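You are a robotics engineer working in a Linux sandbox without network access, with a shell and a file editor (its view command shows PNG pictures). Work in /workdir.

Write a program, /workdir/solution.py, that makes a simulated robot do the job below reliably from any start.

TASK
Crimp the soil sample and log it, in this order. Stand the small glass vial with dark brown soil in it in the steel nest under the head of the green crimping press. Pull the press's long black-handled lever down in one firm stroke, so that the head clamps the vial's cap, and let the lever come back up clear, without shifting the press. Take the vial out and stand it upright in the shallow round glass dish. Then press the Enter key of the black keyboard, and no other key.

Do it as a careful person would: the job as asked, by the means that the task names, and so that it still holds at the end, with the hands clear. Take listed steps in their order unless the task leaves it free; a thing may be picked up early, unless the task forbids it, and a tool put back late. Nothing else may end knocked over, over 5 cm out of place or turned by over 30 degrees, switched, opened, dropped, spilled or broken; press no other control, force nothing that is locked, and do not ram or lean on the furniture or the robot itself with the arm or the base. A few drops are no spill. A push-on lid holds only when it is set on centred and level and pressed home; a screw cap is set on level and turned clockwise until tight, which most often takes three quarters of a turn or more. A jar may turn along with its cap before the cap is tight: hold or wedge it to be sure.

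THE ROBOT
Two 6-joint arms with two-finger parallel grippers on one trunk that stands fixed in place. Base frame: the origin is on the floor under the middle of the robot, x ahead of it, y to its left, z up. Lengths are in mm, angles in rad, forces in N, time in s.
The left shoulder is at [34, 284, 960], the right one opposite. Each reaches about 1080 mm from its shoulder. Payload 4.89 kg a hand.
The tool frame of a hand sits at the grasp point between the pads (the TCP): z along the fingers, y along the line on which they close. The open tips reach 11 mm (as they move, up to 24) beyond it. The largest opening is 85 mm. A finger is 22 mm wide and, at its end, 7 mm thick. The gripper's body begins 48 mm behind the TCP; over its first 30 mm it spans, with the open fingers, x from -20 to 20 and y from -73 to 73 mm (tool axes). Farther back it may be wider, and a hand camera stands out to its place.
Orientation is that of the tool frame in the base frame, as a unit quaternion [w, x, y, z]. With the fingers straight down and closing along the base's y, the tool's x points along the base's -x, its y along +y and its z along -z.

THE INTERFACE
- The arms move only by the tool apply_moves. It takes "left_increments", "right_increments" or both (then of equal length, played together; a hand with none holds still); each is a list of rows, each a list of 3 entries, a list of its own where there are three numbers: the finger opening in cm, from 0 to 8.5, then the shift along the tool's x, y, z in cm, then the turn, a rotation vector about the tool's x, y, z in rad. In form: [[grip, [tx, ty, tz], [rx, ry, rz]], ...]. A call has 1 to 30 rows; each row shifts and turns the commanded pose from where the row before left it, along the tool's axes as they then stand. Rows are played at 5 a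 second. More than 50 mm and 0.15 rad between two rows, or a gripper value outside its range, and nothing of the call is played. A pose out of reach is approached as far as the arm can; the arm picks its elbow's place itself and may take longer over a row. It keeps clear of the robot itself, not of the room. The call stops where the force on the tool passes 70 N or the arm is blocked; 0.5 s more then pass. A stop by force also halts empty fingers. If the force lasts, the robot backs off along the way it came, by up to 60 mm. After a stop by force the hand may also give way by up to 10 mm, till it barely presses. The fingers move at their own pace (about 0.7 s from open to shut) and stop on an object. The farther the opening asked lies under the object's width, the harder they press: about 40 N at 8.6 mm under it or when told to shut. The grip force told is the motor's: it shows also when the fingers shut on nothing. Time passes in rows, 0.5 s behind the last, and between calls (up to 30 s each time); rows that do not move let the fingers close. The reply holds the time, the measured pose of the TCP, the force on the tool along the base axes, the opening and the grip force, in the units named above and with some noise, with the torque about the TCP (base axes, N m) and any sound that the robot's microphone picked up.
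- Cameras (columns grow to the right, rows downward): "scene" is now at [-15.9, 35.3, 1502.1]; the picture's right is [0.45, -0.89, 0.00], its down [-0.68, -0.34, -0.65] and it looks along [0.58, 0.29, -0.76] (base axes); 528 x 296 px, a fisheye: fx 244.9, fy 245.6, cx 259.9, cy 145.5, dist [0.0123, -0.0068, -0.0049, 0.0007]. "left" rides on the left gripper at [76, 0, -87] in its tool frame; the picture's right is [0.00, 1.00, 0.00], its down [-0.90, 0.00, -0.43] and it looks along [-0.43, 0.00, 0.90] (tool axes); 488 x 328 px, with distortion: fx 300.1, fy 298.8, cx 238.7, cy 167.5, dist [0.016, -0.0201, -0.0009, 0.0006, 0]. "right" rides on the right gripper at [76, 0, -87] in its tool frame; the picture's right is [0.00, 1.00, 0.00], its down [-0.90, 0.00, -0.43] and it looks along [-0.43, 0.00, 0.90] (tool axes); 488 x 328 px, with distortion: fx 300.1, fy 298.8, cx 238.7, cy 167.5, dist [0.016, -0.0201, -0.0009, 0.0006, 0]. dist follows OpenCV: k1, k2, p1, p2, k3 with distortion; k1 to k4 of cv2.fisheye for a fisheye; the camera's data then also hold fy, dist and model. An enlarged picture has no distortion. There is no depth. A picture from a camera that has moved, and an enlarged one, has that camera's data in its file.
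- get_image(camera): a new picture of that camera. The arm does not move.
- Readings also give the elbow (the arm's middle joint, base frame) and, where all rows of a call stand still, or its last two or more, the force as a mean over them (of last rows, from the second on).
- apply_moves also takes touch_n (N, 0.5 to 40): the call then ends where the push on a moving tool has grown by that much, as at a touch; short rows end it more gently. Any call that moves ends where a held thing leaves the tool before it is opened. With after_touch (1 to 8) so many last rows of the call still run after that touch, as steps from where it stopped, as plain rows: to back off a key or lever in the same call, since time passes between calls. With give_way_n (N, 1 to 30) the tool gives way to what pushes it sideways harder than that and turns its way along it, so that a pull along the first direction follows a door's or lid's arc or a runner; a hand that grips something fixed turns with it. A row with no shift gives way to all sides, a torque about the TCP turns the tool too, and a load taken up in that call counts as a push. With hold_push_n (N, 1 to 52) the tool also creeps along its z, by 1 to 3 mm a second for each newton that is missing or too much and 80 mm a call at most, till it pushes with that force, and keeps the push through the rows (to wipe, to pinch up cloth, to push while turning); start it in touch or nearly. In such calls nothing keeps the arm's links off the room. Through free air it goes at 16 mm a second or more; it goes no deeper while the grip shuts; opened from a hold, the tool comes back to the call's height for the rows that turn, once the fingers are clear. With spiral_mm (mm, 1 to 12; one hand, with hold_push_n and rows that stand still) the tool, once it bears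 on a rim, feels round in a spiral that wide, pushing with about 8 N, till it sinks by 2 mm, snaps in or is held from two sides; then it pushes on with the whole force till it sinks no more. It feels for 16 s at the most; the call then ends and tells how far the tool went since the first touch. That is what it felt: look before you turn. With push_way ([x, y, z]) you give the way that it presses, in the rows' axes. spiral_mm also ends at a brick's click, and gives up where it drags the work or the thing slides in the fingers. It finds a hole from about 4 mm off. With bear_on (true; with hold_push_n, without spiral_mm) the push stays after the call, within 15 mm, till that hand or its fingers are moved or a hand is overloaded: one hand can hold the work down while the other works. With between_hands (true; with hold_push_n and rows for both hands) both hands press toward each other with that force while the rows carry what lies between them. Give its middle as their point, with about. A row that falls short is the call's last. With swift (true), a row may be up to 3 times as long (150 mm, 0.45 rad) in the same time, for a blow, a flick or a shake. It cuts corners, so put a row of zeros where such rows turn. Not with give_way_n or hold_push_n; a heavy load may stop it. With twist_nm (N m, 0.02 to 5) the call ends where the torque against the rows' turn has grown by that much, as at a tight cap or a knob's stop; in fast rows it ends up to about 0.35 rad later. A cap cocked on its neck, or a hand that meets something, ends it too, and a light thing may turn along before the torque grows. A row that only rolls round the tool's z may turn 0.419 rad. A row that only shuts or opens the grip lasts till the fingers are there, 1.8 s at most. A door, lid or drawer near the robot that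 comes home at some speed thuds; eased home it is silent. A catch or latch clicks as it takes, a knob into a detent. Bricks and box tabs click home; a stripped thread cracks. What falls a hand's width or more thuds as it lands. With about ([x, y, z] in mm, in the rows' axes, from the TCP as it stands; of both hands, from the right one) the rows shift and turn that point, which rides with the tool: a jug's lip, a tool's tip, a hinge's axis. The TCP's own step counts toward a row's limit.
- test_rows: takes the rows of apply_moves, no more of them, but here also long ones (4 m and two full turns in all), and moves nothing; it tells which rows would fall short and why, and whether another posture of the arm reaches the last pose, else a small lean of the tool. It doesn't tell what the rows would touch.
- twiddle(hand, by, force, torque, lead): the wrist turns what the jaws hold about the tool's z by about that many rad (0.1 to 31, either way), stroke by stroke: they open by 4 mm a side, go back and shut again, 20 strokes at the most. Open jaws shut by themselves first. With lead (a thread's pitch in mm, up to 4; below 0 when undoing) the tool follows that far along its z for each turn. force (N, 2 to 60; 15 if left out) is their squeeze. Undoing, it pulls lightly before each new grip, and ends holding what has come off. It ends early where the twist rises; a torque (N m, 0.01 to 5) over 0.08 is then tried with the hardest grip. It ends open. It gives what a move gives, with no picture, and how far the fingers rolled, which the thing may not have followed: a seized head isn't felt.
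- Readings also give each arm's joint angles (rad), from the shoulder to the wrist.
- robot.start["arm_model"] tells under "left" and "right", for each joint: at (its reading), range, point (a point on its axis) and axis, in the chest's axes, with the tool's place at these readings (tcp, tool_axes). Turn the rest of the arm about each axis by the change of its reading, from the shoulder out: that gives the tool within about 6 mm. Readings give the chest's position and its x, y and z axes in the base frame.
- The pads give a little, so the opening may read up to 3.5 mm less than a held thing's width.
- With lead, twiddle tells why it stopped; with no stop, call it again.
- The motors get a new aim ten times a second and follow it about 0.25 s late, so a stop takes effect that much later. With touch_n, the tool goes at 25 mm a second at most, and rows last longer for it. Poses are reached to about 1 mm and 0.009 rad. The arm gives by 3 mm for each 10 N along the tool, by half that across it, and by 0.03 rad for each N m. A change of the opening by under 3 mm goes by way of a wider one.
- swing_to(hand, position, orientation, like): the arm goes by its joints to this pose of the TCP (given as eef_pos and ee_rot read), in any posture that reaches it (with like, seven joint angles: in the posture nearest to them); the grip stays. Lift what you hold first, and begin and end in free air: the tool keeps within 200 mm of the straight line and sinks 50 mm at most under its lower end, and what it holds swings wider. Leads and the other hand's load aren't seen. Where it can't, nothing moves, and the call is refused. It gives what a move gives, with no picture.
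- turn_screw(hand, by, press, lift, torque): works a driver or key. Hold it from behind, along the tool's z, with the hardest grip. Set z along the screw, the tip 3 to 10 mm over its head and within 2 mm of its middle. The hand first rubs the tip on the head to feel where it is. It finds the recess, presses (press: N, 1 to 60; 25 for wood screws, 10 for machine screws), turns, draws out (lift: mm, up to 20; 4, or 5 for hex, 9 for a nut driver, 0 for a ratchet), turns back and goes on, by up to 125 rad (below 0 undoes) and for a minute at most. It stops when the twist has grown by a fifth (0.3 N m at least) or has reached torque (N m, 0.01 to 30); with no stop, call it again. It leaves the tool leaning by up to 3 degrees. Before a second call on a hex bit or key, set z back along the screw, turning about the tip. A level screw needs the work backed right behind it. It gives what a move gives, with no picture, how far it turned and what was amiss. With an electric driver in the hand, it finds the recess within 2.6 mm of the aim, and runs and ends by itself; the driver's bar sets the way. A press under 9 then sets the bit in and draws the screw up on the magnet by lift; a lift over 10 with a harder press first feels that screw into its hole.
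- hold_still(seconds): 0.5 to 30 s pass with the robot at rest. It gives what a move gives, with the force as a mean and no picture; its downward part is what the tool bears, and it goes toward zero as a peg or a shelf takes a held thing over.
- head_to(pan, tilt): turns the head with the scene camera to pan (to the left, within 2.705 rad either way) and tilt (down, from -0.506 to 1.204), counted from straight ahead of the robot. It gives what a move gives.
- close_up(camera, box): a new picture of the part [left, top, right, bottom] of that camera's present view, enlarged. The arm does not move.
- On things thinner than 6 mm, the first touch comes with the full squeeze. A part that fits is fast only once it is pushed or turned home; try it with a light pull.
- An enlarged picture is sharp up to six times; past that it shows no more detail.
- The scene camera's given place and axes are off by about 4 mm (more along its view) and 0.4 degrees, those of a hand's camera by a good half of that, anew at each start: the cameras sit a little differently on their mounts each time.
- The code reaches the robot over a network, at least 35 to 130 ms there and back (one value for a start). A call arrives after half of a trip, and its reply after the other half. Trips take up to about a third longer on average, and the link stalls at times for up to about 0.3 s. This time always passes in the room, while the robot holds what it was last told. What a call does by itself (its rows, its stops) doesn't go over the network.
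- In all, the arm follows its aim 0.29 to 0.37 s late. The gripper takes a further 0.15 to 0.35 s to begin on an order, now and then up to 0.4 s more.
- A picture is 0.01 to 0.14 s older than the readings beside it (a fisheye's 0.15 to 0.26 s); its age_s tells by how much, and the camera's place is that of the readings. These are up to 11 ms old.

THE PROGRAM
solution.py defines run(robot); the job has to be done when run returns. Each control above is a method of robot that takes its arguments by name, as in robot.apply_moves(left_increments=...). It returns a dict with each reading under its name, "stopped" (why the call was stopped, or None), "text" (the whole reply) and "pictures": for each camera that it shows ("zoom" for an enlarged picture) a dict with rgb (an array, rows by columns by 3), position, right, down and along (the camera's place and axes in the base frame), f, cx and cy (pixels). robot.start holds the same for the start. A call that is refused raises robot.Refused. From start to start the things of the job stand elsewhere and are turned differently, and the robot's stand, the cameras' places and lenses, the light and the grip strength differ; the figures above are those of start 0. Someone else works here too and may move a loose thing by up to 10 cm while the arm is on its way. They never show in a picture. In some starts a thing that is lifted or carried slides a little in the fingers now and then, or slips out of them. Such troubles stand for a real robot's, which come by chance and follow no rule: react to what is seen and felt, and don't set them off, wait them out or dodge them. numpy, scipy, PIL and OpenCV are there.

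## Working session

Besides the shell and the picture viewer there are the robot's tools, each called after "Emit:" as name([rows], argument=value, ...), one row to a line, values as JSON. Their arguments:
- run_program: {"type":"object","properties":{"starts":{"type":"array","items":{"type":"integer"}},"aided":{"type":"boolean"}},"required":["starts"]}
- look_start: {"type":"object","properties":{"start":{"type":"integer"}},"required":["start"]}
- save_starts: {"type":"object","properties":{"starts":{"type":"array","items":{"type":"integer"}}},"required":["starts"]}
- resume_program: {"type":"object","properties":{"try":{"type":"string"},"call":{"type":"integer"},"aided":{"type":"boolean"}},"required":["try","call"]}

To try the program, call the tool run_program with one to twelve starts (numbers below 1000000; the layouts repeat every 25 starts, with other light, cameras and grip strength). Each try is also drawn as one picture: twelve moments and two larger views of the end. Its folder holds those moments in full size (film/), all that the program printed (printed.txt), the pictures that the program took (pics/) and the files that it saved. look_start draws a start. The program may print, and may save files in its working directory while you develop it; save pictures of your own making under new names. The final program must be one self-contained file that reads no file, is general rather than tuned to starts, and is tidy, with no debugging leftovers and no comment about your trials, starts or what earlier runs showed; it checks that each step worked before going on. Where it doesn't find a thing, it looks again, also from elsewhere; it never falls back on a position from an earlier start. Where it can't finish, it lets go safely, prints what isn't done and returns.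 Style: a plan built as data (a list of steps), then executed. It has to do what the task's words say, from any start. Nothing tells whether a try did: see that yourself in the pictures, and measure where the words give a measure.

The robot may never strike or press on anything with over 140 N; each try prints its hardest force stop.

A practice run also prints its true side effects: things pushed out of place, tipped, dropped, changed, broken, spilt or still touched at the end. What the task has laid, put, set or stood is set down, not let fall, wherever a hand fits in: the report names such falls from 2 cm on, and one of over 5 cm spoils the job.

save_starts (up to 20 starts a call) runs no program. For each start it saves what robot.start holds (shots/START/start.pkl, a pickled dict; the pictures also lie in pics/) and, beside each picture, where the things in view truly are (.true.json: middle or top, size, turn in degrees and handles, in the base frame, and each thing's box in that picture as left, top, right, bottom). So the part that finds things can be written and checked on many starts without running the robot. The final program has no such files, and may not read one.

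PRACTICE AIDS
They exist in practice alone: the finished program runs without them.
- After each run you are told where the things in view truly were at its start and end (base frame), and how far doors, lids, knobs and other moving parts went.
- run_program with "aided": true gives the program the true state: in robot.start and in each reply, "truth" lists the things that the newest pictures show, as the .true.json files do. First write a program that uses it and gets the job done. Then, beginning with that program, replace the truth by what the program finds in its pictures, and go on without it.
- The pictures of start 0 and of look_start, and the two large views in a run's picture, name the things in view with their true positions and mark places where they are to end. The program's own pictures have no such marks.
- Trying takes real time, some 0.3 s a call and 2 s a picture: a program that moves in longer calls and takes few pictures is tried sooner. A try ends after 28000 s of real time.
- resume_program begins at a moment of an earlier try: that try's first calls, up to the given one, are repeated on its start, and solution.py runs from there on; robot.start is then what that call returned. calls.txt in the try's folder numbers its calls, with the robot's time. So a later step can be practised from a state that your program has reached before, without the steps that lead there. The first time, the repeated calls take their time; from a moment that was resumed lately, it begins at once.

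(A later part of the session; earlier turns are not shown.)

```bash
cd /workdir; ls; wc -l src/*; cat mk.sh; cat src/10_head.py src/20_arm.py
```

```text
dev.py
ex1.py
ex2.py
ex3.py
ex4.py
ex5.py
ex6.py
ex7.py
exbase.py
lib0.py
mk.sh
montage.py
pics
prog.py
runs
shots
solution.py
src
start0
t1.py
t2.py
t3.py
t4.py
tab.py
view
  107 src/10_head.py
  106 src/20_arm.py
  131 src/30_room.py
   91 src/40_motion.py
  137 src/50_view.py
   35 src/70_eyes.py
  138 src/80_job.py
  745 total
#!/bin/bash
cd /workdir; cat src/[0-9]*.py > prog.py
"""Crimp the soil vial in the bench press, stand it in the dish and press Enter.

Lengths are in mm; angles are in rad unless a name or comment says degrees.
Poses are 4 x 4 matrices in the robot's base frame. The "press frame" has its
origin on the mat under the nest, x into the bench, y to the left and z up.
"""
import heapq
import itertools
from dataclasses import dataclass

import cv2
import numpy as np
from scipy.optimize import least_squares, minimize
from scipy.spatial.transform import Rotation

# ---------------------------------------------------------------- the things' shapes

VIAL_RADIUS, VIAL_HEIGHT, SOIL_HEIGHT = 11.5, 78.5, 23.0
CAP_RADIUS = 10.8
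DISH_RADIUS, DISH_HEIGHT, DISH_FLOOR = 44.0, 14.0, 2.0

# The press, in the press frame. Boxes are (low corner, high corner).
PRESS_BASE = ((-65, -60, 5), (65, 160, 22))
PRESS_COLUMN = ((-20, 70, 22), (20, 118, 211))
PRESS_ARM = ((-19, -19, 153), (19, 70, 186))
NEST_HALF, NEST_FLOOR, NEST_TOP, NEST_BORE = 23.5, 22.0, 35.0, 13.3
NEST_BLOCK = ((-NEST_HALF, -NEST_HALF, NEST_FLOOR), (NEST_HALF, NEST_HALF, NEST_TOP))
JAW_RADIUS, JAW_BOTTOM = 16.0, 121.0
LEVER_PIVOT = np.array([28.0, 92.0, 199.0])
LEVER_REST, LEVER_STROKE = np.radians(16.8), np.radians(60.0)
HANDLE_SPAN, HANDLE_RADIUS = (153.0, 236.0), 12.0

KEY_HEIGHT = 25.0

X, Y, UP = np.eye(3)


class Trouble(Exception):
    """A step did not work; the message says what was seen or felt."""


# ---------------------------------------------------------------- poses

def unit(v):
    return v / np.linalg.norm(v, axis=-1, keepdims=True)


def turn(axis, angle):
    return Rotation.from_rotvec(np.asarray(axis, float) * angle).as_matrix()


def pose(position, axes=np.eye(3)):
    result = np.eye(4)
    result[:3, :3], result[:3, 3] = axes, position
    return result


def place(frame, points):
    """Points given in a frame, as seen from outside it."""
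    return np.asarray(points, float) @ frame[:3, :3].T + frame[:3, 3]


def local(frame, points):
    """Outside points, as seen from within a frame."""
    return (np.asarray(points, float) - frame[:3, 3]) @ frame[:3, :3]


def shifted(frame, by):
    return pose(frame[:3, 3] + by, frame[:3, :3])


def hand_axes(heading, pitch, roll=0.0):
    """Fingers along heading and pitched down, the camera on top at roll 0 (degrees)."""
    level = np.column_stack([UP, -Y, X])
    return turn(UP, np.radians(heading)) @ turn(Y, np.radians(pitch)) @ level @ turn(UP, np.radians(roll))


def ahead(tool):
    """The level direction in which the fingers point."""
    return unit(tool[:3, 2] * [1, 1, 0])


def between(start, end, shares):
    """Poses at these shares of the straight way from one pose to another."""
    shares = np.asarray(shares, float)[:, None]
    spin = Rotation.from_matrix(start[:3, :3].T @ end[:3, :3]).as_rotvec()
    poses = np.tile(np.eye(4), (len(shares), 1, 1))
    poses[:, :3, :3] = start[:3, :3] @ Rotation.from_rotvec(shares * spin).as_matrix()
    poses[:, :3, 3] = start[:3, 3] + shares * (end[:3, 3] - start[:3, 3])
    return poses


def gap(start, end):
    """The distance and the angle between two poses."""
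    cosine = (np.trace(start[:3, :3].T @ end[:3, :3]) - 1) / 2
    return np.linalg.norm(end[:3, 3] - start[:3, 3]), np.arccos(np.clip(cosine, -1, 1))


def sampled(waypoints, step=15.0, swivel=0.08):
    poses = [waypoints[0][None]]
    for start, end in zip(waypoints, waypoints[1:]):
        distance, angle = gap(start, end)
        count = int(np.ceil(max(distance / step, angle / swivel, 1)))
        poses.append(between(start, end, np.arange(1, count + 1) / count))
    return np.concatenate(poses)


# ---------------------------------------------------------------- the arms' shape and reach

SIDE = {"right": 1.0, "left": -1.0}
OTHER = {"right": "left", "left": "right"}
SHOULDER = {"right": np.array([60.0, -420.0, 960.0]), "left": np.array([60.0, 420.0, 960.0])}
UPPER_ARM, FOREARM, WRIST_LINK, HAND_LENGTH = 425.0, 392.0, 100.0, 242.0
UPPER_OFFSET, FORE_OFFSET, WRIST_OFFSET = 138.0, 7.0, 134.0
JOINT_LOW = np.array([-2.9, -1.6, 0.3, -1.08, -2.85, -2.98])
JOINT_HIGH = np.array([2.9, 1.9, 2.78, 4.7, 2.85, 2.98])
TRUNK = (((-130, -550, 700), (180, 550, 797)), ((-130, -70, 797), (20, 70, 1600)))
CAMERA_MOUNT = np.array([76.0, 0.0, -87.0])
FINGER_TIP, FINGER_WIDTH, FINGER_THICKNESS = 24.0, 22.0, 7.0


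def arm_plane(heading):
    """The level directions along and across the plane in which an arm bends."""
    cos, sin, zero = np.cos(heading), np.sin(heading), np.zeros_like(heading)
    return np.stack([cos, sin, zero], -1), np.stack([-sin, cos, zero], -1)


def dot(a, b):
    return (a * b).sum(-1)


def joints_for(hand, tools, wrist):
    """Joint angles for these tool poses, NaN where out of reach. wrist is +1 or -1 (flipped)."""
    side, x, z = SIDE[hand], tools[:, :3, 0], tools[:, :3, 2]
    centre = tools[:, :3, 3] - HAND_LENGTH * z - SHOULDER[hand]
    with np.errstate(invalid="ignore", divide="ignore"):
        heading = np.arctan2(centre[:, 1], centre[:, 0])
        heading = heading - side * np.arcsin(WRIST_OFFSET / np.hypot(centre[:, 0], centre[:, 1]))
        along, across = arm_plane(heading)
        bend = wrist * np.arccos(side * dot(z, across))
        link = np.cross(z, across) / np.sin(bend)[:, None]
        out, high = dot(centre - WRIST_LINK * link, along), centre[:, 2] - WRIST_LINK * link[:, 2]
        elbow = np.arccos((out ** 2 + high ** 2 - UPPER_ARM ** 2 - FOREARM ** 2) / (2 * UPPER_ARM * FOREARM))
    lift = np.arctan2(out, high) - np.arctan2(FOREARM * np.sin(elbow), UPPER_ARM + FOREARM * np.cos(elbow))
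    tilt = lift + elbow + np.pi / 2 - np.arctan2(dot(link, along), link[:, 2])
    tilt = (tilt + 1.3) % (2 * np.pi) - 1.3
    roll = side * np.arctan2(dot(np.cross(x, link), z), -dot(link, x))
    return np.column_stack([side * heading, lift, elbow, tilt, bend, roll])


def hand_balls(opening):
    """The hand as balls (x, y, z, radius) in the tool frame; the first eight are the finger ends."""
    half = opening / 2
    tip = FINGER_TIP - 13 * (opening / 85) ** 3
    pairs = [(x, half + 4, z, 6) for x in (-5, 5) for z in (tip - 6, tip - 20)]
    pairs += [(0, half + 11, tip - 42, 14), (0, 0.7 * half + 27, -44, 17), (0, 0.2 * half + 45, -65, 20),
              (0, 18, -70, 20), (-39, 10, -91, 14), (-39, 10, -105, 14), (82, 8, -98, 19)]
    balls = [(x, sign * y, z, r) for x, y, z, r in pairs for sign in (-1, 1)]
    return np.array(balls + [(0, 0, z, 41) for z in (-128, -165, -205, -242, -265)], float)


def arm_balls(hand, joints, opening):
    """The tool poses, and the balls (n, count, 4) of the arm's upper part, its wrist and its hand."""
    side = SIDE[hand]
    heading, lift, elbow, tilt, bend, roll = joints.T
    along, across = arm_plane(side * heading)
    inward = side * across

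    def slope(angle):
        return np.sin(angle)[:, None] * along + np.cos(angle)[:, None] * UP

    def rod(start, end, count, radius):
        centres = start[:, None] + np.linspace(0, 1, count)[None, :, None] * (end - start)[:, None]
        return np.concatenate([centres, np.full(centres.shape[:2] + (1,), radius)], -1)

    root = SHOULDER[hand] + 0 * along
    top = root + UPPER_ARM * slope(lift)
    end = top + FOREARM * slope(lift + elbow)
    link = slope(lift + elbow - tilt + np.pi / 2)
    corner = end + WRIST_OFFSET * inward
    z = slope(lift + elbow - tilt + np.pi) * np.sin(bend)[:, None] + inward * np.cos(bend)[:, None]
    x = -link * np.cos(roll)[:, None] - side * np.cross(z, link) * np.sin(roll)[:, None]
    tools = np.tile(np.eye(4), (len(joints), 1, 1))
    tools[:, :3] = np.stack([x, np.cross(z, x), z, corner + WRIST_LINK * link + HAND_LENGTH * z], -1)
    upper = np.concatenate([rod(root - 120 * UP, root, 3, 70),
                            rod(root + UPPER_OFFSET * inward, top + UPPER_OFFSET * inward, 7, 64)], 1)
    lower = np.concatenate([rod(top + FORE_OFFSET * inward, end + FORE_OFFSET * inward, 8, 48),
                            rod(end - 15 * inward, corner, 4, 43), rod(corner - 22 * link, corner + 40 * link, 2, 42)], 1)
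    shape = hand_balls(opening)
    centres = np.einsum("nij,kj->nki", tools[:, :3, :3], shape[:, :3]) + tools[:, None, :3, 3]
    fist = np.concatenate([centres, np.tile(shape[None, :, 3:], (len(joints), 1, 1))], -1)
    return tools, upper, lower, fist


def ball_gap(some, others):
    apart = np.linalg.norm(some[:, :, None, :3] - others[:, None, :, :3], axis=-1)
    return (apart - some[:, :, None, 3] - others[:, None, :, 3]).min()


def box_gap(centres, radii, boxes):
    low, high = np.array(boxes, float).transpose(1, 0, 2)
    outside = np.maximum(np.maximum(low - centres[:, None], centres[:, None] - high), 0)
    return (np.linalg.norm(outside, axis=-1) - radii[:, None]).min()


def post_gap(centres, radii, posts):
    """The least distance of balls from upright cylinders (x, y, radius, bottom, top)."""
    posts = np.array(posts, float)
    sideways = np.linalg.norm(centres[:, None, :2] - posts[:, :2], axis=-1) - posts[:, 2]
    upward = np.maximum(posts[:, 3] - centres[:, 2:], centres[:, 2:] - posts[:, 4])
    return (np.hypot(np.maximum(sideways, 0), np.maximum(upward, 0)) - radii[:, None]).min()
```

```bash
cd /workdir; cat src/30_room.py src/40_motion.py
```

```text
# ---------------------------------------------------------------- what is known of the bench

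def lever_axes(angle):
    """Axes in the press frame with x along the lever and z along its hinge."""
    return turn(X, LEVER_REST + angle) @ hand_axes(0, 0)


def lever_point(radius, angle=0.0):
    return LEVER_PIVOT + np.multiply.outer(radius, lever_axes(angle)[:, 0])


@dataclass
class Bench:
    """The working bay. frame is the press frame; keyboard is a pose; vial and dish are foot points."""
    frame: np.ndarray
    front: float
    right: float
    keyboard: np.ndarray = None
    vial: np.ndarray = None
    dish: np.ndarray = None
    clutter: tuple = ()

    def boxes(self):
        """The bench, the instruments that flank the bay, the screen behind it, the keyboard and the press."""
        left = PRESS_BASE[1][1] + 35
        keys = ((PRESS_BASE[1][0] + 25, self.right, 0), (280, left, KEY_HEIGHT))
        if self.keyboard is not None:
            corners = local(self.frame, place(self.keyboard, KEYBOARD_CORNERS))
            keys = ((*corners.min(0)[:2], 0), (*corners.max(0)[:2], KEY_HEIGHT))
        far = 3000
        return [((self.front - 12, -far, -far), (far, far, 0)),
                ((self.front + 20, -far, 0), (far, self.right + 10, 380)),
                ((self.front + 5, -far, 0), (far, self.right - 300, 500)),
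                ((self.front, left, 0), (far, far, 520)),
                ((self.front + 90, left + 30, 0), (far, far, 1000)),
                ((keys[1][0] + 15, -far, 0), (far, far, 460)),
                keys, PRESS_BASE, PRESS_COLUMN, PRESS_ARM, NEST_BLOCK]

    def posts(self, touching=()):
        """The round things, but for those that the hand is meant to touch."""
        posts = [(0, 0, JAW_RADIUS, JAW_BOTTOM, PRESS_ARM[0][2])]
        if "lever" not in touching:
            posts += [(x, y, 14, z - 12, z + 12) for x, y, z in lever_point(np.arange(10, HANDLE_SPAN[1], 22))]
        things = [(point, radius, height) for point, radius, height in self.clutter]
        if self.dish is not None and "dish" not in touching:
            things.append((self.dish, DISH_RADIUS, DISH_HEIGHT))
        if self.vial is not None and "vial" not in touching:
            things.append((self.vial, VIAL_RADIUS, VIAL_HEIGHT))
        for point, radius, height in things:
            x, y, z = local(self.frame, point)
            posts.append((x, y, radius, z, z + height))
        return posts


# ---------------------------------------------------------------- planning

def rest_pose(hand, wrist):
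    """A pose high up and close to the robot, clear of the bench and of the other arm."""
    side = SIDE[hand]
    if wrist > 0:
        return pose([330, -330 * side, 1230], hand_axes(15 * side, 90, 180))
    return pose([420, -200 * side, 1080], hand_axes(20 * side, 25))


class Planner:
    """Judges poses and finds routes for one arm while the other stands still."""

    def __init__(self, hand, bench, other_joints):
        self.hand, self.bench = hand, bench
        self.other = np.concatenate(arm_balls(OTHER[hand], other_joints[None], 85)[1:], 1)

    def clearance(self, joints, opening, touching=()):
        """The least room left along a run of joint angles; big links are given more than the hand."""
        if not np.all((joints > JOINT_LOW) & (joints < JOINT_HIGH)):
            return -np.inf
        _, upper, lower, fist = arm_balls(self.hand, joints, opening)
        moving = np.concatenate([lower, fist], 1)
        whole = np.concatenate([upper[:, 3:], moving], 1)
        flat = moving.reshape(-1, 4)
        own = min(ball_gap(fist, upper) - 10, ball_gap(lower[:, 7:], upper) - 10, ball_gap(fist[:, :-4], lower),
                  ball_gap(whole, self.other) - 25, box_gap(flat[:, :3], flat[:, 3], TRUNK) - 10)
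        links = np.concatenate([upper, lower], 1) + [0, 0, 0, 12]
        balls = np.concatenate([links, fist[:, 8:] if "key" in touching else fist], 1).reshape(-1, 4)
        centres = local(self.bench.frame, balls[:, :3])
        return min(own, box_gap(centres, balls[:, 3], self.bench.boxes()),
                   post_gap(centres, balls[:, 3], self.bench.posts(touching)))

    def glide_clearance(self, waypoints, wrist, opening, touching=()):
        joints = joints_for(self.hand, sampled(waypoints), wrist)
        jumps = np.abs(np.diff(joints, axis=0))
        if not np.all(jumps < 0.3) or np.abs(joints[:, 4]).min() < 0.3:
            return -np.inf
        return self.clearance(joints, opening, touching)

    def swing_clearance(self, start, end, opening):
        ends = [joints_for(self.hand, tool[None], wrist)[0] for tool, wrist in (start, end)]
        return self.clearance(np.linspace(*ends, 30), opening)

    def route(self, start, end, opening, margin=12.0):
        """The shortest free chain of (pose, wrist) stops; a change of wrist is a swing by the joints."""
        stops = [start, end] + [(rest_pose(self.hand, wrist), wrist) for wrist in (1, -1)]
        inward = self.bench.frame[:3, 0]
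        for (tool, wrist), back, lift in itertools.product((start, end), (0, 70, 160), (0, 100, 240)):
            if back or lift:
                stops.append((shifted(tool, lift * UP - back * inward), wrist))
        room = [self.glide_clearance([tool], wrist, opening) for tool, wrist in stops]
        queue, done = [(0.0, (0,))], set()
        while queue:
            length, chain = heapq.heappop(queue)
            here = chain[-1]
            if here in done:
                continue
            if len(chain) > 1:
                a, b = stops[chain[-2]], stops[here]
                if a[1] == b[1]:
                    free = self.glide_clearance([a[0], b[0]], a[1], opening) >= min(margin, room[chain[-2]] - 1, room[here] - 1)
                else:
                    free = self.swing_clearance(a, b, opening) >= 2 * margin
                if not free:
                    continue
            if here == 1:
                return [stops[i] for i in chain]
            done.add(here)
            for i, (tool, wrist) in enumerate(stops):
                if i not in done and room[i] > (0 if i == 1 else margin):
                    distance, angle = gap(stops[here][0], tool)
                    cost = distance + 150 * angle + 30 + 400 * (wrist != stops[here][1])
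                    heapq.heappush(queue, (length + cost, chain + (i,)))
        return None


# ---------------------------------------------------------------- moving

class Arms:
    """The robot's two arms with their latest readings."""

    def __init__(self, robot):
        self.robot, self.reading = robot, robot.start
        self.opening = {hand: 85.0 for hand in SIDE}
        self.aim = {hand: self.tool(hand) for hand in SIDE}

    def tool(self, hand):
        w, x, y, z = self.reading[f"{hand}_ee_rot"]
        return pose(self.reading[f"{hand}_eef_pos"], Rotation.from_quat([x, y, z, w]).as_matrix())

    def joints(self, hand):
        return np.delete(self.reading[f"{hand}_joint angles"], 2)

    def wrist(self, hand):
        return 1 if self.joints(hand)[4] > 0 else -1

    def force(self, hand):
        return np.array(self.reading[f"{hand}_force"], float)

    def finger_gap(self, hand):
        return self.reading[f"{hand}_finger_gap"]

    def play(self, hand, poses, **options):
        """Plays one row for each pose. Returns why the robot stopped, or None."""
        rows, before = [], self.aim[hand]
        for after in poses:
            step = np.linalg.inv(before) @ after
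            rows.append([self.opening[hand] / 10, (step[:3, 3] / 10).tolist(),
                         Rotation.from_matrix(step[:3, :3]).as_rotvec().tolist()])
            before = after
        self.reading = self.robot.apply_moves(**{f"{hand}_increments": rows}, **options)
        self.aim[hand] = self.tool(hand) if self.reading["stopped"] else before
        return self.reading["stopped"]

    def glide(self, hand, waypoints, step=40.0, swivel=0.12):
        """Follows straight lines through the waypoints, easing in and out of each."""
        poses, start = [], self.aim[hand]
        for end in waypoints:
            distance, angle = gap(start, end)
            full = max(distance / step, angle / swivel)
            count = int(np.ceil(full + min(full, 2.0) + 0.01))
            rank = np.arange(count)
            pace = np.minimum(np.minimum(rank + 1, count - rank) / 3, 1)
            poses.extend(between(start, end, np.cumsum(pace) / pace.sum()))
            start = end
        for first in range(0, len(poses), 30):
            stopped = self.play(hand, poses[first:first + 30])
            if stopped:
                raise Trouble(f"the {hand} hand was stopped on its way: {stopped}")

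    def settle(self, hand, goal, within=0.4):
        """Trims away what a move has left over."""
        for _ in range(4):
            distance, angle = gap(self.tool(hand), goal)
            if distance < within and angle < 0.004:
                return
            self.glide(hand, [goal @ np.linalg.inv(self.tool(hand)) @ self.aim[hand]])

    def swing(self, hand, goal, wrist):
        x, y, z, w = Rotation.from_matrix(goal[:3, :3]).as_quat()
        like = np.insert(joints_for(hand, goal[None], wrist)[0], 2, 0.0)
        self.reading = self.robot.swing_to(hand=hand, position=goal[:3, 3].tolist(),
                                           orientation=[float(w), float(x), float(y), float(z)], like=like.tolist())
        self.aim[hand] = goal
        if self.reading["stopped"] or self.wrist(hand) != wrist:
            raise Trouble(f"the {hand} arm did not get into its new posture: {self.reading['stopped']}")

    def follow(self, hand, stops):
        """Goes along a planned route."""
        for wrist, group in itertools.groupby(stops[1:], key=lambda stop: stop[1]):
            poses = [tool for tool, _ in group]
            if wrist != self.wrist(hand):
                self.swing(hand, poses.pop(0), wrist)
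            if poses:
                self.glide(hand, poses)

    def fingers(self, hand, opening):
        self.opening[hand] = opening
        self.play(hand, [self.aim[hand]] * 2)

    def feel(self, hand, way, newtons, step=3.0):
        """Moves along way till the tool touches something. Returns whether it did."""
        start, count = self.aim[hand], int(np.ceil(np.linalg.norm(way) / step))
        poses = between(start, shifted(start, way), np.arange(1, count + 1) / count)
        return self.play(hand, poses, touch_n=newtons) is not None
```

```bash
cd /workdir; cat src/50_view.py src/70_eyes.py src/80_job.py
```

```text
# ---------------------------------------------------------------- pictures

class View:
    """A picture with its camera; mend corrects the camera's place, in the camera's own axes."""

    def __init__(self, picture, mend=np.eye(4)):
        self.rgb = np.asarray(picture["rgb"], np.float32)
        axes = np.column_stack([picture[name] for name in ("right", "down", "along")])
        self.frame = pose(picture["position"], axes) @ mend
        self.focal = np.array([picture["f"], picture.get("fy", picture["f"])])
        self.centre = np.array([picture["cx"], picture["cy"]])
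        self.model, self.dist = picture.get("model"), picture.get("dist")
        self.size = np.array(self.rgb.shape[1::-1])

    def pixels(self, points):
        inside = local(self.frame, points)
        flat = inside[..., :2] / np.maximum(inside[..., 2:], 1.0)
        radius = np.maximum(np.linalg.norm(flat, axis=-1, keepdims=True), 1e-9)
        if self.model == "fisheye":
            angle = np.arctan(radius)
            flat = flat / radius * angle * np.polyval([*self.dist[::-1], 1], angle ** 2)
        elif self.model:
            flat = flat * np.polyval([self.dist[4], self.dist[1], self.dist[0], 1], np.minimum(radius, 1.2) ** 2)
        return self.centre + self.focal * flat

    def on_level(self, pixel, height):
        """Where the ray through a pixel meets a level plane (the slight distortion left aside)."""
        flat = (np.asarray(pixel, float) - self.centre) / self.focal
        if self.model == "fisheye":
            angle = max(np.linalg.norm(flat), 1e-9)
            flat = flat / angle * np.tan(min(angle, 1.5))
        ray = self.frame[:3, :3] @ [*flat, 1.0]
        return self.frame[:3, 3] + ray * (height - self.frame[2, 3]) / min(ray[2], -1e-3)

    def scale(self, point):
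        """Pixels to the mm at a point."""
        return self.focal[0] / max(local(self.frame, point)[2], 1.0)

    def sample(self, image, points):
        """The image's values at points in space; NaN outside the picture."""
        pixels = self.pixels(points).astype(np.float32)
        flat = pixels.reshape(-1, 2)
        flat = np.concatenate([flat, np.zeros((-len(flat) % 512, 2), np.float32)]).reshape(-1, 512, 2)
        values = cv2.remap(image, flat, None, cv2.INTER_LINEAR, borderMode=cv2.BORDER_CONSTANT, borderValue=[np.nan] * 4)
        return values.reshape((-1,) + image.shape[2:])[:pixels.size // 2].reshape(pixels.shape[:-1] + image.shape[2:])

    def soft(self, sigma):
        return cv2.GaussianBlur(self.rgb, (0, 0), sigma)


def ramp(values, low, high):
    return np.clip((values - low) / (high - low), 0, 1).astype(np.float32)


def greenness(rgb):
    red, green, blue = np.moveaxis(rgb, -1, 0)
    return ramp((green - red) / (green + 12), 0.12, 0.22) * ramp((green - blue) / (green + 12), -0.15, -0.05)


def blueness(rgb):
    red, green, blue = np.moveaxis(rgb, -1, 0)
    return ramp((blue - np.maximum(red, green)) / (blue + 12), 0.18, 0.34)


def brownness(rgb):
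    red, _, blue = np.moveaxis(rgb, -1, 0)
    return ramp((red - blue) / (red + 12), 0.02, 0.25)


def blobs(mask):
    """(area, centre, mask) of each patch, the largest first."""
    count, labels, stats, centres = cv2.connectedComponentsWithStats(mask.astype(np.uint8))
    order = 1 + np.argsort(-stats[1:, cv2.CC_STAT_AREA])
    return [(stats[i, cv2.CC_STAT_AREA], centres[i], labels == i) for i in order[:12] if i < count]


def corners(box):
    return np.array(list(itertools.product(*zip(*box))), float)


def level_frame(x, y, z, yaw):
    return pose([x, y, z], turn(UP, yaw))


def simplex(cost, start, steps, tolerance=0.02):
    """Minimises cost from start; steps give the size of each parameter."""
    start, steps = np.asarray(start, float), np.asarray(steps, float)
    first = np.vstack([np.zeros(len(start)), np.eye(len(start))])
    found = minimize(lambda u: cost(start + u * steps), first[0], method="Nelder-Mead",
                     options={"initial_simplex": first, "xatol": tolerance, "fatol": np.inf, "maxfev": 150 * len(start)})
    return start + found.x * steps, found.fun


# ---------------------------------------------------------------- finding the press

def press_outline(view, frame):
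    mask = np.zeros(view.rgb.shape[:2], np.uint8)
    for box, value in ((PRESS_BASE, 1), (NEST_BLOCK, 0), (PRESS_COLUMN, 1), (PRESS_ARM, 1)):
        points = place(frame, corners(box))
        if local(view.frame, points)[:, 2].min() > 30:
            cv2.fillConvexPoly(mask, cv2.convexHull(np.round(view.pixels(points) * 16).astype(np.int32)), value, shift=4)
    return mask


def find_press(views, height):
    """The press frame whose outline best covers the green beside the blue mat, or None."""
    greens = [greenness(view.soft(0.7)) for view in views]
    blues = [blueness(view.soft(0.7)) for view in views]

    def covers(guess):
        frame = level_frame(guess[0], guess[1], height, guess[2])
        for view, green in zip(views, greens):
            mask = press_outline(view, frame)
            yield cv2.mean(green, mask)[0], cv2.countNonZero(mask) / view.scale(frame[:3, 3]) ** 2

    def cost(guess):
        return -sum((share - 0.4) * area for share, area in covers(guess))

    guesses = []
    for view, green, blue in zip(views, greens, blues):
        mats = [mask for _, _, mask in blobs(blue > 0.9)[:3]]
        beside = cv2.dilate(np.any(mats + [blue > 1], 0).astype(np.uint8), np.ones((9, 9))) > 0
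        for area, centre, mask in blobs(green > 0.5):
            spot = view.on_level(centre, height + 55)
            if np.hypot(*spot[:2]) < 1300 and area > 4000 * view.scale(spot) ** 2 and beside[mask].any():
                for yaw in np.arctan2(spot[1], spot[0]) + np.radians(np.arange(-90, 91, 15)):
                    guesses.append([*(spot - turn(UP, yaw) @ (55 * Y))[:2], yaw])
    fits = [simplex(cost, guess, [25, 25, 0.15], 0.04) for guess in sorted(guesses, key=cost)[:6]]
    mat = np.array([(x, y, 0) for x in (-40, 0, 40) for y in range(-300, -79, 20)])
    for guess, _ in sorted(fits, key=lambda fit: fit[1]):
        frame = level_frame(guess[0], guess[1], height, guess[2])
        on_mat = any(np.nansum(view.sample(blue, place(frame, mat))) > 8 for view, blue in zip(views, blues))
        if on_mat and any(share > 0.65 and area > 20000 for share, area in covers(guess)):
            return frame
    return None


# ---------------------------------------------------------------- taking pictures

class Eyes:
    """Takes pictures; a hand camera's place is put right by the look of that hand's fingers."""

    def __init__(self, robot, arms):
        self.robot, self.arms = robot, arms
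        self.whole = {name: View(picture) for name, picture in robot.start["pictures"].items()}
        self.mount = {hand: np.linalg.inv(arms.tool(hand)) @ self.whole[hand].frame for hand in SIDE}
        self.mend = {}

    def look(self, camera, points=None):
        """A new picture; with points, one enlarged on the part that holds them."""
        mend = self.mend.get(camera, np.eye(4))
        if points is None:
            self.whole[camera] = View(self.robot.get_image(camera=camera)["pictures"][camera], mend)
            return self.whole[camera]
        whole = self.whole[camera]
        if camera in SIDE:
            whole.frame = self.arms.tool(camera) @ self.mount[camera] @ mend
        pixels = whole.pixels(points)
        middle, span = (pixels.max(0) + pixels.min(0)) / 2, np.ptp(pixels, axis=0)
        span = np.minimum(np.maximum(span, whole.size / 5), whole.size - 2)
        low = np.clip(middle - span / 2, 0, whole.size - span - 1)
        box = [int(value) for value in (*low, *(low + span))]
        return View(self.robot.close_up(camera=camera, box=box)["pictures"]["zoom"], mend)

    def around(self, camera, point, reach):
        return self.look(camera, point + corners((-np.ones(3) * reach, np.ones(3) * reach)))

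    def turn_head(self, pan, tilt):
        self.arms.reading = self.robot.head_to(pan=float(pan), tilt=float(tilt))
        return self.look("scene")


# ---------------------------------------------------------------- the job

GRIP_HEIGHT = 52.0                  # of the grasp point over the vial's foot
CARRY_HEIGHT = NEST_TOP + 4.0       # of the vial's foot: over the nest, with the cap still under the jaw
OPEN, WIDE, ON_VIAL, SHUT = 55.0, 85.0, 13.0, 0.0
STAND_OFF = 75.0
LEVER_GRIP = 190.0                  # from the hinge
CRIMP_START, CRIMP_END = np.radians(42.0), np.radians(51.3)
CRIMP_FORCE, ARM_GIVE = 50.0, 0.3   # N, and mm for each N
HEADINGS = range(-60, 61, 15)
POSTURES = list(itertools.product(SIDE, (-1, 1)))


@dataclass
class Way:
    """One way to do a step: the tool's poses, what it costs, and what else it is known by."""
    poses: list
    cost: float
    detail: object = None
    hand: str = None
    wrist: int = None


class Job:
    def __init__(self, robot):
        self.robot = robot
        self.arms = Arms(robot)
        self.eyes = Eyes(robot, self.arms)
        self.bench = None
        self.hand = None

    # -------- choosing and going

    def planner(self, hand):
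        other = OTHER[hand]
        joints = self.arms.joints(other)
        if other == self.hand:
            wrist = self.arms.wrist(other)
            joints = joints_for(other, rest_pose(other, wrist)[None], wrist)[0]
        return Planner(hand, self.bench, joints)

    def ranked(self, ways, opening, touching=(), postures=POSTURES):
        """The ways that some arm can go without touching anything else, the best first."""
        found = []
        for hand, wrist in postures:
            planner = self.planner(hand)
            change = 25 * (hand != (self.hand or "right")) + 10 * (wrist != self.arms.wrist(hand))
            for way in ways:
                room = planner.glide_clearance(way.poses, wrist, opening, touching)
                if room > 3:
                    joints = joints_for(hand, np.array(way.poses), wrist)
                    strain = max(0.25 - np.minimum(joints - JOINT_LOW, JOINT_HIGH - joints).min(), 0)
                    cost = way.cost + change + 3 * max(15 - room, 0) + 60 * strain
                    found.append(Way(way.poses, cost, way.detail, hand, wrist))
        return sorted(found, key=lambda way: way.cost)

    def route(self, hand, goal, wrist):
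        start = (self.arms.aim[hand], self.arms.wrist(hand))
        return self.planner(hand).route(start, (goal, wrist), self.arms.opening[hand])

    def park(self, hand):
        wrist = self.arms.wrist(hand)
        stops = self.route(hand, rest_pose(hand, wrist), wrist)
        if stops is None:
            raise Trouble(f"the {hand} arm has no free way back")
        self.arms.follow(hand, stops)
        if self.hand == hand:
            self.hand = None

    def begin(self, ways, purpose):
        """Brings a hand to the first pose of the first way that it can get to."""
        for way in itertools.islice(ways, 12):
            stops = self.route(way.hand, way.poses[0], way.wrist)
            if stops is not None:
                if self.hand not in (None, way.hand):
                    self.park(self.hand)
                self.hand = way.hand
                self.arms.follow(way.hand, stops)
                return way
        raise Trouble(f"no arm has a free way to {purpose}")

    def axes(self, heading, pitch, roll=0.0):
        return self.bench.frame[:3, :3] @ hand_axes(heading, pitch, roll)

    def viewpoint(self, axes, target, distance):
        """The tool pose from which the hand camera has the target a little over its picture's middle."""
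        camera = self.eyes.mount["right"]
        return pose(target - axes @ place(camera, distance * unit(np.array([0, -0.12, 1]))), axes)

    # -------- ways

    def overviews(self):
        target = place(self.bench.frame, [50, -130, 0])
        return [Way([self.viewpoint(self.axes(heading, pitch), target, distance)],
                    abs(heading) / 2 + abs(pitch - 32) + abs(distance - 520) / 10, heading)
                for heading in (-30, -15, 0, 15, 30) for pitch in (20, 32, 45) for distance in (450, 520)]

    def grasps(self, foot, pitches=(15, 20, 10)):
        """Side grasps of the vial: stand off, close in, lift."""
        ways = []
        for heading, pitch in itertools.product(HEADINGS, pitches):
            grasp = pose(foot + GRIP_HEIGHT * UP, self.axes(heading, pitch))
            lifted = shifted(grasp, (self.bench.frame[2, 3] + CARRY_HEIGHT - foot[2]) * UP)
            off = shifted(lifted, -STAND_OFF * ahead(grasp))
            ways.append(Way([off, shifted(grasp, -35 * ahead(grasp)), grasp, lifted],
                            abs(heading - 10) / 5 + abs(pitch - 15), pitch))
        return ways

    def lever_ways(self):
        ways = []
        for slant in (0, 10, -10, 20, -20, 30, -30, 40, -40):
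            grasps = [self.on_lever(angle, slant) for angle in np.linspace(0, LEVER_STROKE, 7)]
            ways.append(Way([shifted(grasps[0], -STAND_OFF * grasps[0][:3, 2])] + grasps, abs(slant) / 2, slant))
        return ways

    def on_lever(self, angle, slant):
        return self.bench.frame @ pose(lever_point(LEVER_GRIP, angle), lever_axes(angle) @ turn(X, np.radians(slant)))

    def on_key(self, key, axes):
        """The tool pose in which the lowest part of the shut fingertips lies on the key's middle, and that part's size."""
        half = np.array([FINGER_WIDTH / 2, FINGER_THICKNESS])
        grid = np.stack(np.meshgrid(*(np.linspace(-h, h, 15) for h in half), FINGER_TIP - np.arange(8.0)), -1)
        keyboard = self.bench.keyboard[:3, :3]
        points = grid.reshape(-1, 3) @ axes.T @ keyboard
        lowest = points[:, 2].min()
        low = points[points[:, 2] < lowest + KEY_TRAVEL + 0.5, :2]
        contact = keyboard @ [*(low.max(0) + low.min(0)) / 2, lowest]
        return pose(key - contact, axes), np.ptp(low, axis=0)

    def key_ways(self, key):
        ways = []
        for heading, pitch, roll in itertools.product(range(-45, 46, 15), (45, 60, 75), (0, 45, -45, 90, -90, 135, -135, 180)):
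            axes = self.axes(heading, pitch, roll)
            contact, size = self.on_key(key, axes)
            if size[0] < 13:
                poses = [self.viewpoint(axes, key, 220), shifted(contact, 25 * UP), shifted(contact, -8 * UP)]
                ways.append(Way(poses, 2 * size[0] + abs(roll) / 30 + abs(heading) / 10))
        return ways
```

```bash
cd /workdir; cat exbase.py; echo -----; cat ex6.py; echo ----; cat ex7.py; echo ----; cat dev.py; echo ----; cat t4.py; cat tab.py; ls runs runs/007_start0 runs/007_start0/pics | head -100; nproc
```

```text
import pickle
np.set_printoptions(precision=1,suppress=True,linewidth=200)
KEYBOARD_CORNERS=np.array([[0,0,0],[170,465,0]])
def snap(robot,cam,name,box=None):
    r=robot.get_image(camera=cam) if box is None else robot.close_up(camera=cam,box=box)
    p=r['pictures'][cam if box is None else 'zoom']
    cv2.imwrite(f'x_{name}.png',p['rgb'][:,:,::-1]); pickle.dump((p,r.get('truth')),open(f'x_{name}.pkl','wb'))
    return {t['name']:t for t in r.get('truth',[])}
def show(a,h,tag):
    r=a.reading
    print(tag,r['time'],r[h+'_eef_pos'],'F',r[h+'_force'],'M',r[h+'_moment'],'gap',r[h+'_finger_gap'],r[h+'_grip_force'],str(r['stopped'])[:70],[l for l in r['text'].split('\n') if not l.startswith(('left','right','chest','head','time','stopped'))])
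-----
def run(robot):
    a=Arms(robot); T={t['name']:t for t in robot.start['truth']}
    nest=np.array(T['crimper nest']['top']); F=pose(nest-[0,0,22],turn(UP,np.radians(T['crimper nest']['yaw'])))
    vial=np.array(T['uncrimped soil vial']['centre'])*[1,1,0]+[0,0,707]; dish=np.array(T['petri dish']['centre'])*[1,1,0]+[0,0,707]
    b=Bench(F,-78,-410,vial=vial,dish=dish)
    def err(h):
        d=np.linalg.inv(a.aim[h])@a.tool(h)
        return f"{a.tool(h)[:3,3]-a.aim[h][:3,3]} {1000*Rotation.from_matrix(d[:3,:3]).as_rotvec()}"
    def go(h,goal,w):
        pl=Planner(h,b,a.joints(OTHER[h])); rt=pl.route((a.tool(h),a.wrist(h)),(goal,w),a.opening[h])
        a.follow(h,rt); print('went',err(h))
    go('left',rest_pose('left',1),1)
    h='right'
    R=F[:3,:3]@hand_axes(15,15)
    G=pose(vial+[0,0,52],R); A=ahead(G)
    P=shifted(G,-70*A+30*UP); go(h,P,-1)
    for ax in (X,Y,UP):
        out=[]
        for k in [1,2,3,4,5,4,3,2,1,0]:
            a.play(h,[shifted(P,0.5*k*ax)]); out.append((a.tool(h)[:3,3]-P[:3,3])@ax)
        print(ax,np.array(out),err(h))
    for ax in (X,Y,UP):
        for s in (20,-20):
            a.glide(h,[shifted(P,s*ax)],step=20); a.glide(h,[P],step=20); e=err(h); a.play(h,[P]); print('from',s*ax,e,'|',err(h))
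    a.opening[h]=55; a.glide(h,[shifted(G,-70*A),G]); print(err(h))
    a.fingers(h,12); print(err(h)); show(a,h,'shut')
    a.glide(h,[shifted(G,45*UP)],step=20); print(err(h))
    H=pose(vial+[0,0,110],F[:3,:3]@hand_axes(15,0))
    a.glide(h,[H])
    for roll in (45,90,130,165):
        a.glide(h,[H@pose([0,0,0],turn(UP,np.radians(-roll)))]); t=snap(robot,h,f'roll{roll}'); print(roll,t['uncrimped soil vial']['centre'],t.get('crimp cap')); show(a,h,'')
----
KEYBOARD_CORNERS=np.array([[0,0,0],[170,465,0]]); KEY_TRAVEL=3.0
----
import numpy as np, cv2, pickle
np.set_printoptions(precision=2, suppress=True, linewidth=200)
def load(run,name): return pickle.load(open(f'/workdir/runs/{run}/x_{name}.pkl','rb'))
def proj(pic,P):
    P=np.asarray(P,float); d=P-pic['position']; z=d@pic['along']; x=d@pic['right']/z; y=d@pic['down']/z
    m=pic.get('model')
    if m=='fisheye':
        r=np.hypot(x,y); t=np.arctan(r); k=pic['dist']; s=t*(1+k[0]*t**2+k[1]*t**4+k[2]*t**6+k[3]*t**8)/np.maximum(r,1e-9); x,y=x*s,y*s
    elif m=='radial':
        k1,k2,p1,p2,k3=pic['dist']; r2=x*x+y*y; s=1+k1*r2+k2*r2**2+k3*r2**3
        x,y=x*s+2*p1*x*y+p2*(r2+2*x*x), y*s+p1*(r2+2*y*y)+2*p2*x*y
    return np.stack([pic['cx']+pic['f']*x,pic['cy']+pic.get('fy',pic['f'])*y],-1)
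def ray(pic,u,v):
    x=(u-pic['cx'])/pic['f']; y=(v-pic['cy'])/pic.get('fy',pic['f'])
    return pic['along']+x*pic['right']+y*pic['down']
def hit(pic,u,v,axis,val):
    d=ray(pic,u,v); return pic['position']+d*(val-pic['position'][axis])/d[axis]
def boxlines(lo,hi):
    c=np.array([[x,y,z] for x in (lo[0],hi[0]) for y in (lo[1],hi[1]) for z in (lo[2],hi[2])],float)
    return [np.linspace(c[i],c[j],12) for i in range(8) for j in range(i) if bin(i^j).count('1')==1]
def circ(c,r,n=48):
    a=np.linspace(0,2*np.pi,n); return np.array(c,float)+r*np.stack([np.cos(a),np.sin(a),0*a],1)
def draw(pic,lines,s=2,col=(0,0,255)):
    im=cv2.resize(np.ascontiguousarray(pic['rgb'][:,:,::-1]),None,fx=s,fy=s,interpolation=cv2.INTER_CUBIC)
    for L in lines:
        if ((L-pic['position'])@pic['along']).min()<5: continue
        q=(proj(pic,L)+0.5)*s-0.5
        if np.abs(q).max()>1e4: continue
        cv2.polylines(im,[np.round(q*16).astype(np.int32)],False,col,1,cv2.LINE_AA,4)
    return im
----
exec(open('prog.py').read()+open('ex7.py').read())
import pickle,glob,json,time,sys
np.set_printoptions(precision=1,suppress=True,linewidth=200)
class Fake:
    def __init__(s,start): s.start=start
def setpose(job,h,T,w):
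    r=dict(job.arms.reading); x,y,z,ww=Rotation.from_matrix(T[:3,:3]).as_quat()
    r[h+'_eef_pos']=T[:3,3]; r[h+'_ee_rot']=[ww,x,y,z]; r[h+'_joint angles']=np.insert(joints_for(h,T[None],w)[0],2,0); job.arms.reading=r; job.arms.aim[h]=T
def desc(job,w):
    A=job.bench.frame[:3,:3].T@w.poses[0][:3,:3]; z=A[:,2]
    return f"{w.hand[0]}{w.wrist:+d} h{np.degrees(np.arctan2(z[1],z[0])):.0f} p{-np.degrees(np.arcsin(z[2])):.0f} c{w.cost:.0f} n{job.n}"
for i in range(25):
    s=pickle.load(open(f'shots/{i}/start.pkl','rb'))
    T={t['name']:t for c in ('scene','left','right') for t in json.load(open(f'shots/{i}/pics/000_{c}.true.json'))['things']}
    n=T['crimper nest']; F=level_frame(*n['top'][:2],707,np.radians(n['yaw']))
    job=Job(Fake(s)); foot=lambda k:np.array([*T[k]['centre'][:2],707.])
    def follow(h,st): job.n=len(st)-1; setpose(job,h,*st[-1])
    job.arms.follow=follow
    job.bench=b=Bench(F,-78,-410); out=[]; t=time.time()
    try:
        job.park('left'); job.park('right')
        out.append(desc(job,job.begin(job.ranked(job.overviews(),85),'look')))
        b.vial=foot('uncrimped soil vial'); b.dish=foot('petri dish'); b.keyboard=F@pose([95,-300,0]); b.clutter=[(place(F,[x,-341,0]),34,38) for x in (16,64)]
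        job.arms.opening={'left':55,'right':55}
        nest=place(F,[0,0,22])
        for src,dst,tt in ((b.vial,nest,('vial',)),(nest,b.dish+2*UP,('vial',))):
            ws=(w for w in job.ranked(job.grasps(src),55,tt) if job.ranked(job.grasps(dst,[w.detail]),55,tt,[(w.hand,w.wrist)]))
            w=job.begin(ws,'pick'); out.append(desc(job,w))
            w=job.ranked(job.grasps(dst,[w.detail]),55,tt,[(w.hand,w.wrist)])[0]; out.append(desc(job,w)); b.vial=dst; setpose(job,w.hand,w.poses[0],w.wrist)
            if dst is nest: out.append('LEV '+desc(job,job.begin(job.ranked(job.lever_ways(),55,('lever',)),'lever')))
        job.arms.opening={'left':0,'right':0}
        w=job.begin(job.ranked(job.key_ways(np.array(T['enter key']['handles'][0])),0,('key',)),'key'); out.append('KEY '+desc(job,w))
    except Trouble as e: out.append(str(e))
    print(i,' | '.join(out),f'{time.time()-t:.1f}s')
import json, pickle, glob
for i in range(25):
    T={}
    for c in ['scene','right','left']:
        for t in json.load(open(f'shots/{i}/pics/000_{c}.true.json'))['things']: T[t['name']]=t
    s=pickle.load(open(f'shots/{i}/start.pkl','rb'))
    v=T['uncrimped soil vial']; n=T['crimper nest']; l=T['crimper lever']; d=T['petri dish']; e=T['enter key']
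    print(i,'vial',v['centre'],'nest',n['top'],n['yaw'],'piv',l['pivot'],l['axis'],'dish',d['centre'],'enter',e['handles'][0],'ign',T.get('ignite key on the white chromatograph',{}).get('centre'),'pw',T.get('computer power button',{}).get('centre'))
    print('     L',s['left_eef_pos'],'R',s['right_eef_pos'],s['head pan, tilt'], s['chest position'])
runs:
002_start1
004_start0
005_start0
006_start0
007_start0
008_start0
009_start0

runs/007_start0:
calls.txt
film
film.png
pics
printed.txt
solution.py
x_after.pkl
x_after.png
x_afterz.pkl
x_afterz.png
x_ang45.pkl
x_ang45.png
x_ang50.pkl
x_ang50.png
x_ang53.pkl
x_ang53.png
x_ang56.pkl
x_ang56.png
x_at.pkl
x_at.png
x_held.pkl
x_held.png
x_heldz.pkl
x_heldz.png
x_innest.pkl
x_innest.png
x_innestz.pkl
x_innestz.png
x_lever.pkl
x_lever.png
x_leverheld.pkl
x_leverheld.png
x_leverup.pkl
x_leverup.png
x_nest.pkl
x_nest.png
x_over.pkl
x_over.png
x_pre.pkl
x_pre.png

runs/007_start0/pics:
000_left.json
000_left.png
000_right.json
000_right.png
000_scene.json
000_scene.png
004_right.json
004_right.png
011_right.json
011_right.png
013_right.json
013_right.png
014_zoom.json
014_zoom.png
018_right.json
018_right.png
025_right.json
025_right.png
030_right.json
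030_right.png
031_zoom.json
031_zoom.png
034_right.json
034_right.png
042_right.json
042_right.png
049_zoom.json
049_zoom.png
052_zoom.json
052_zoom.png
054_zoom.json
054_zoom.png
056_zoom.json
056_zoom.png
061_right.json
061_right.png
064_right.json
064_right.png
065_zoom.json
065_zoom.png
2
```

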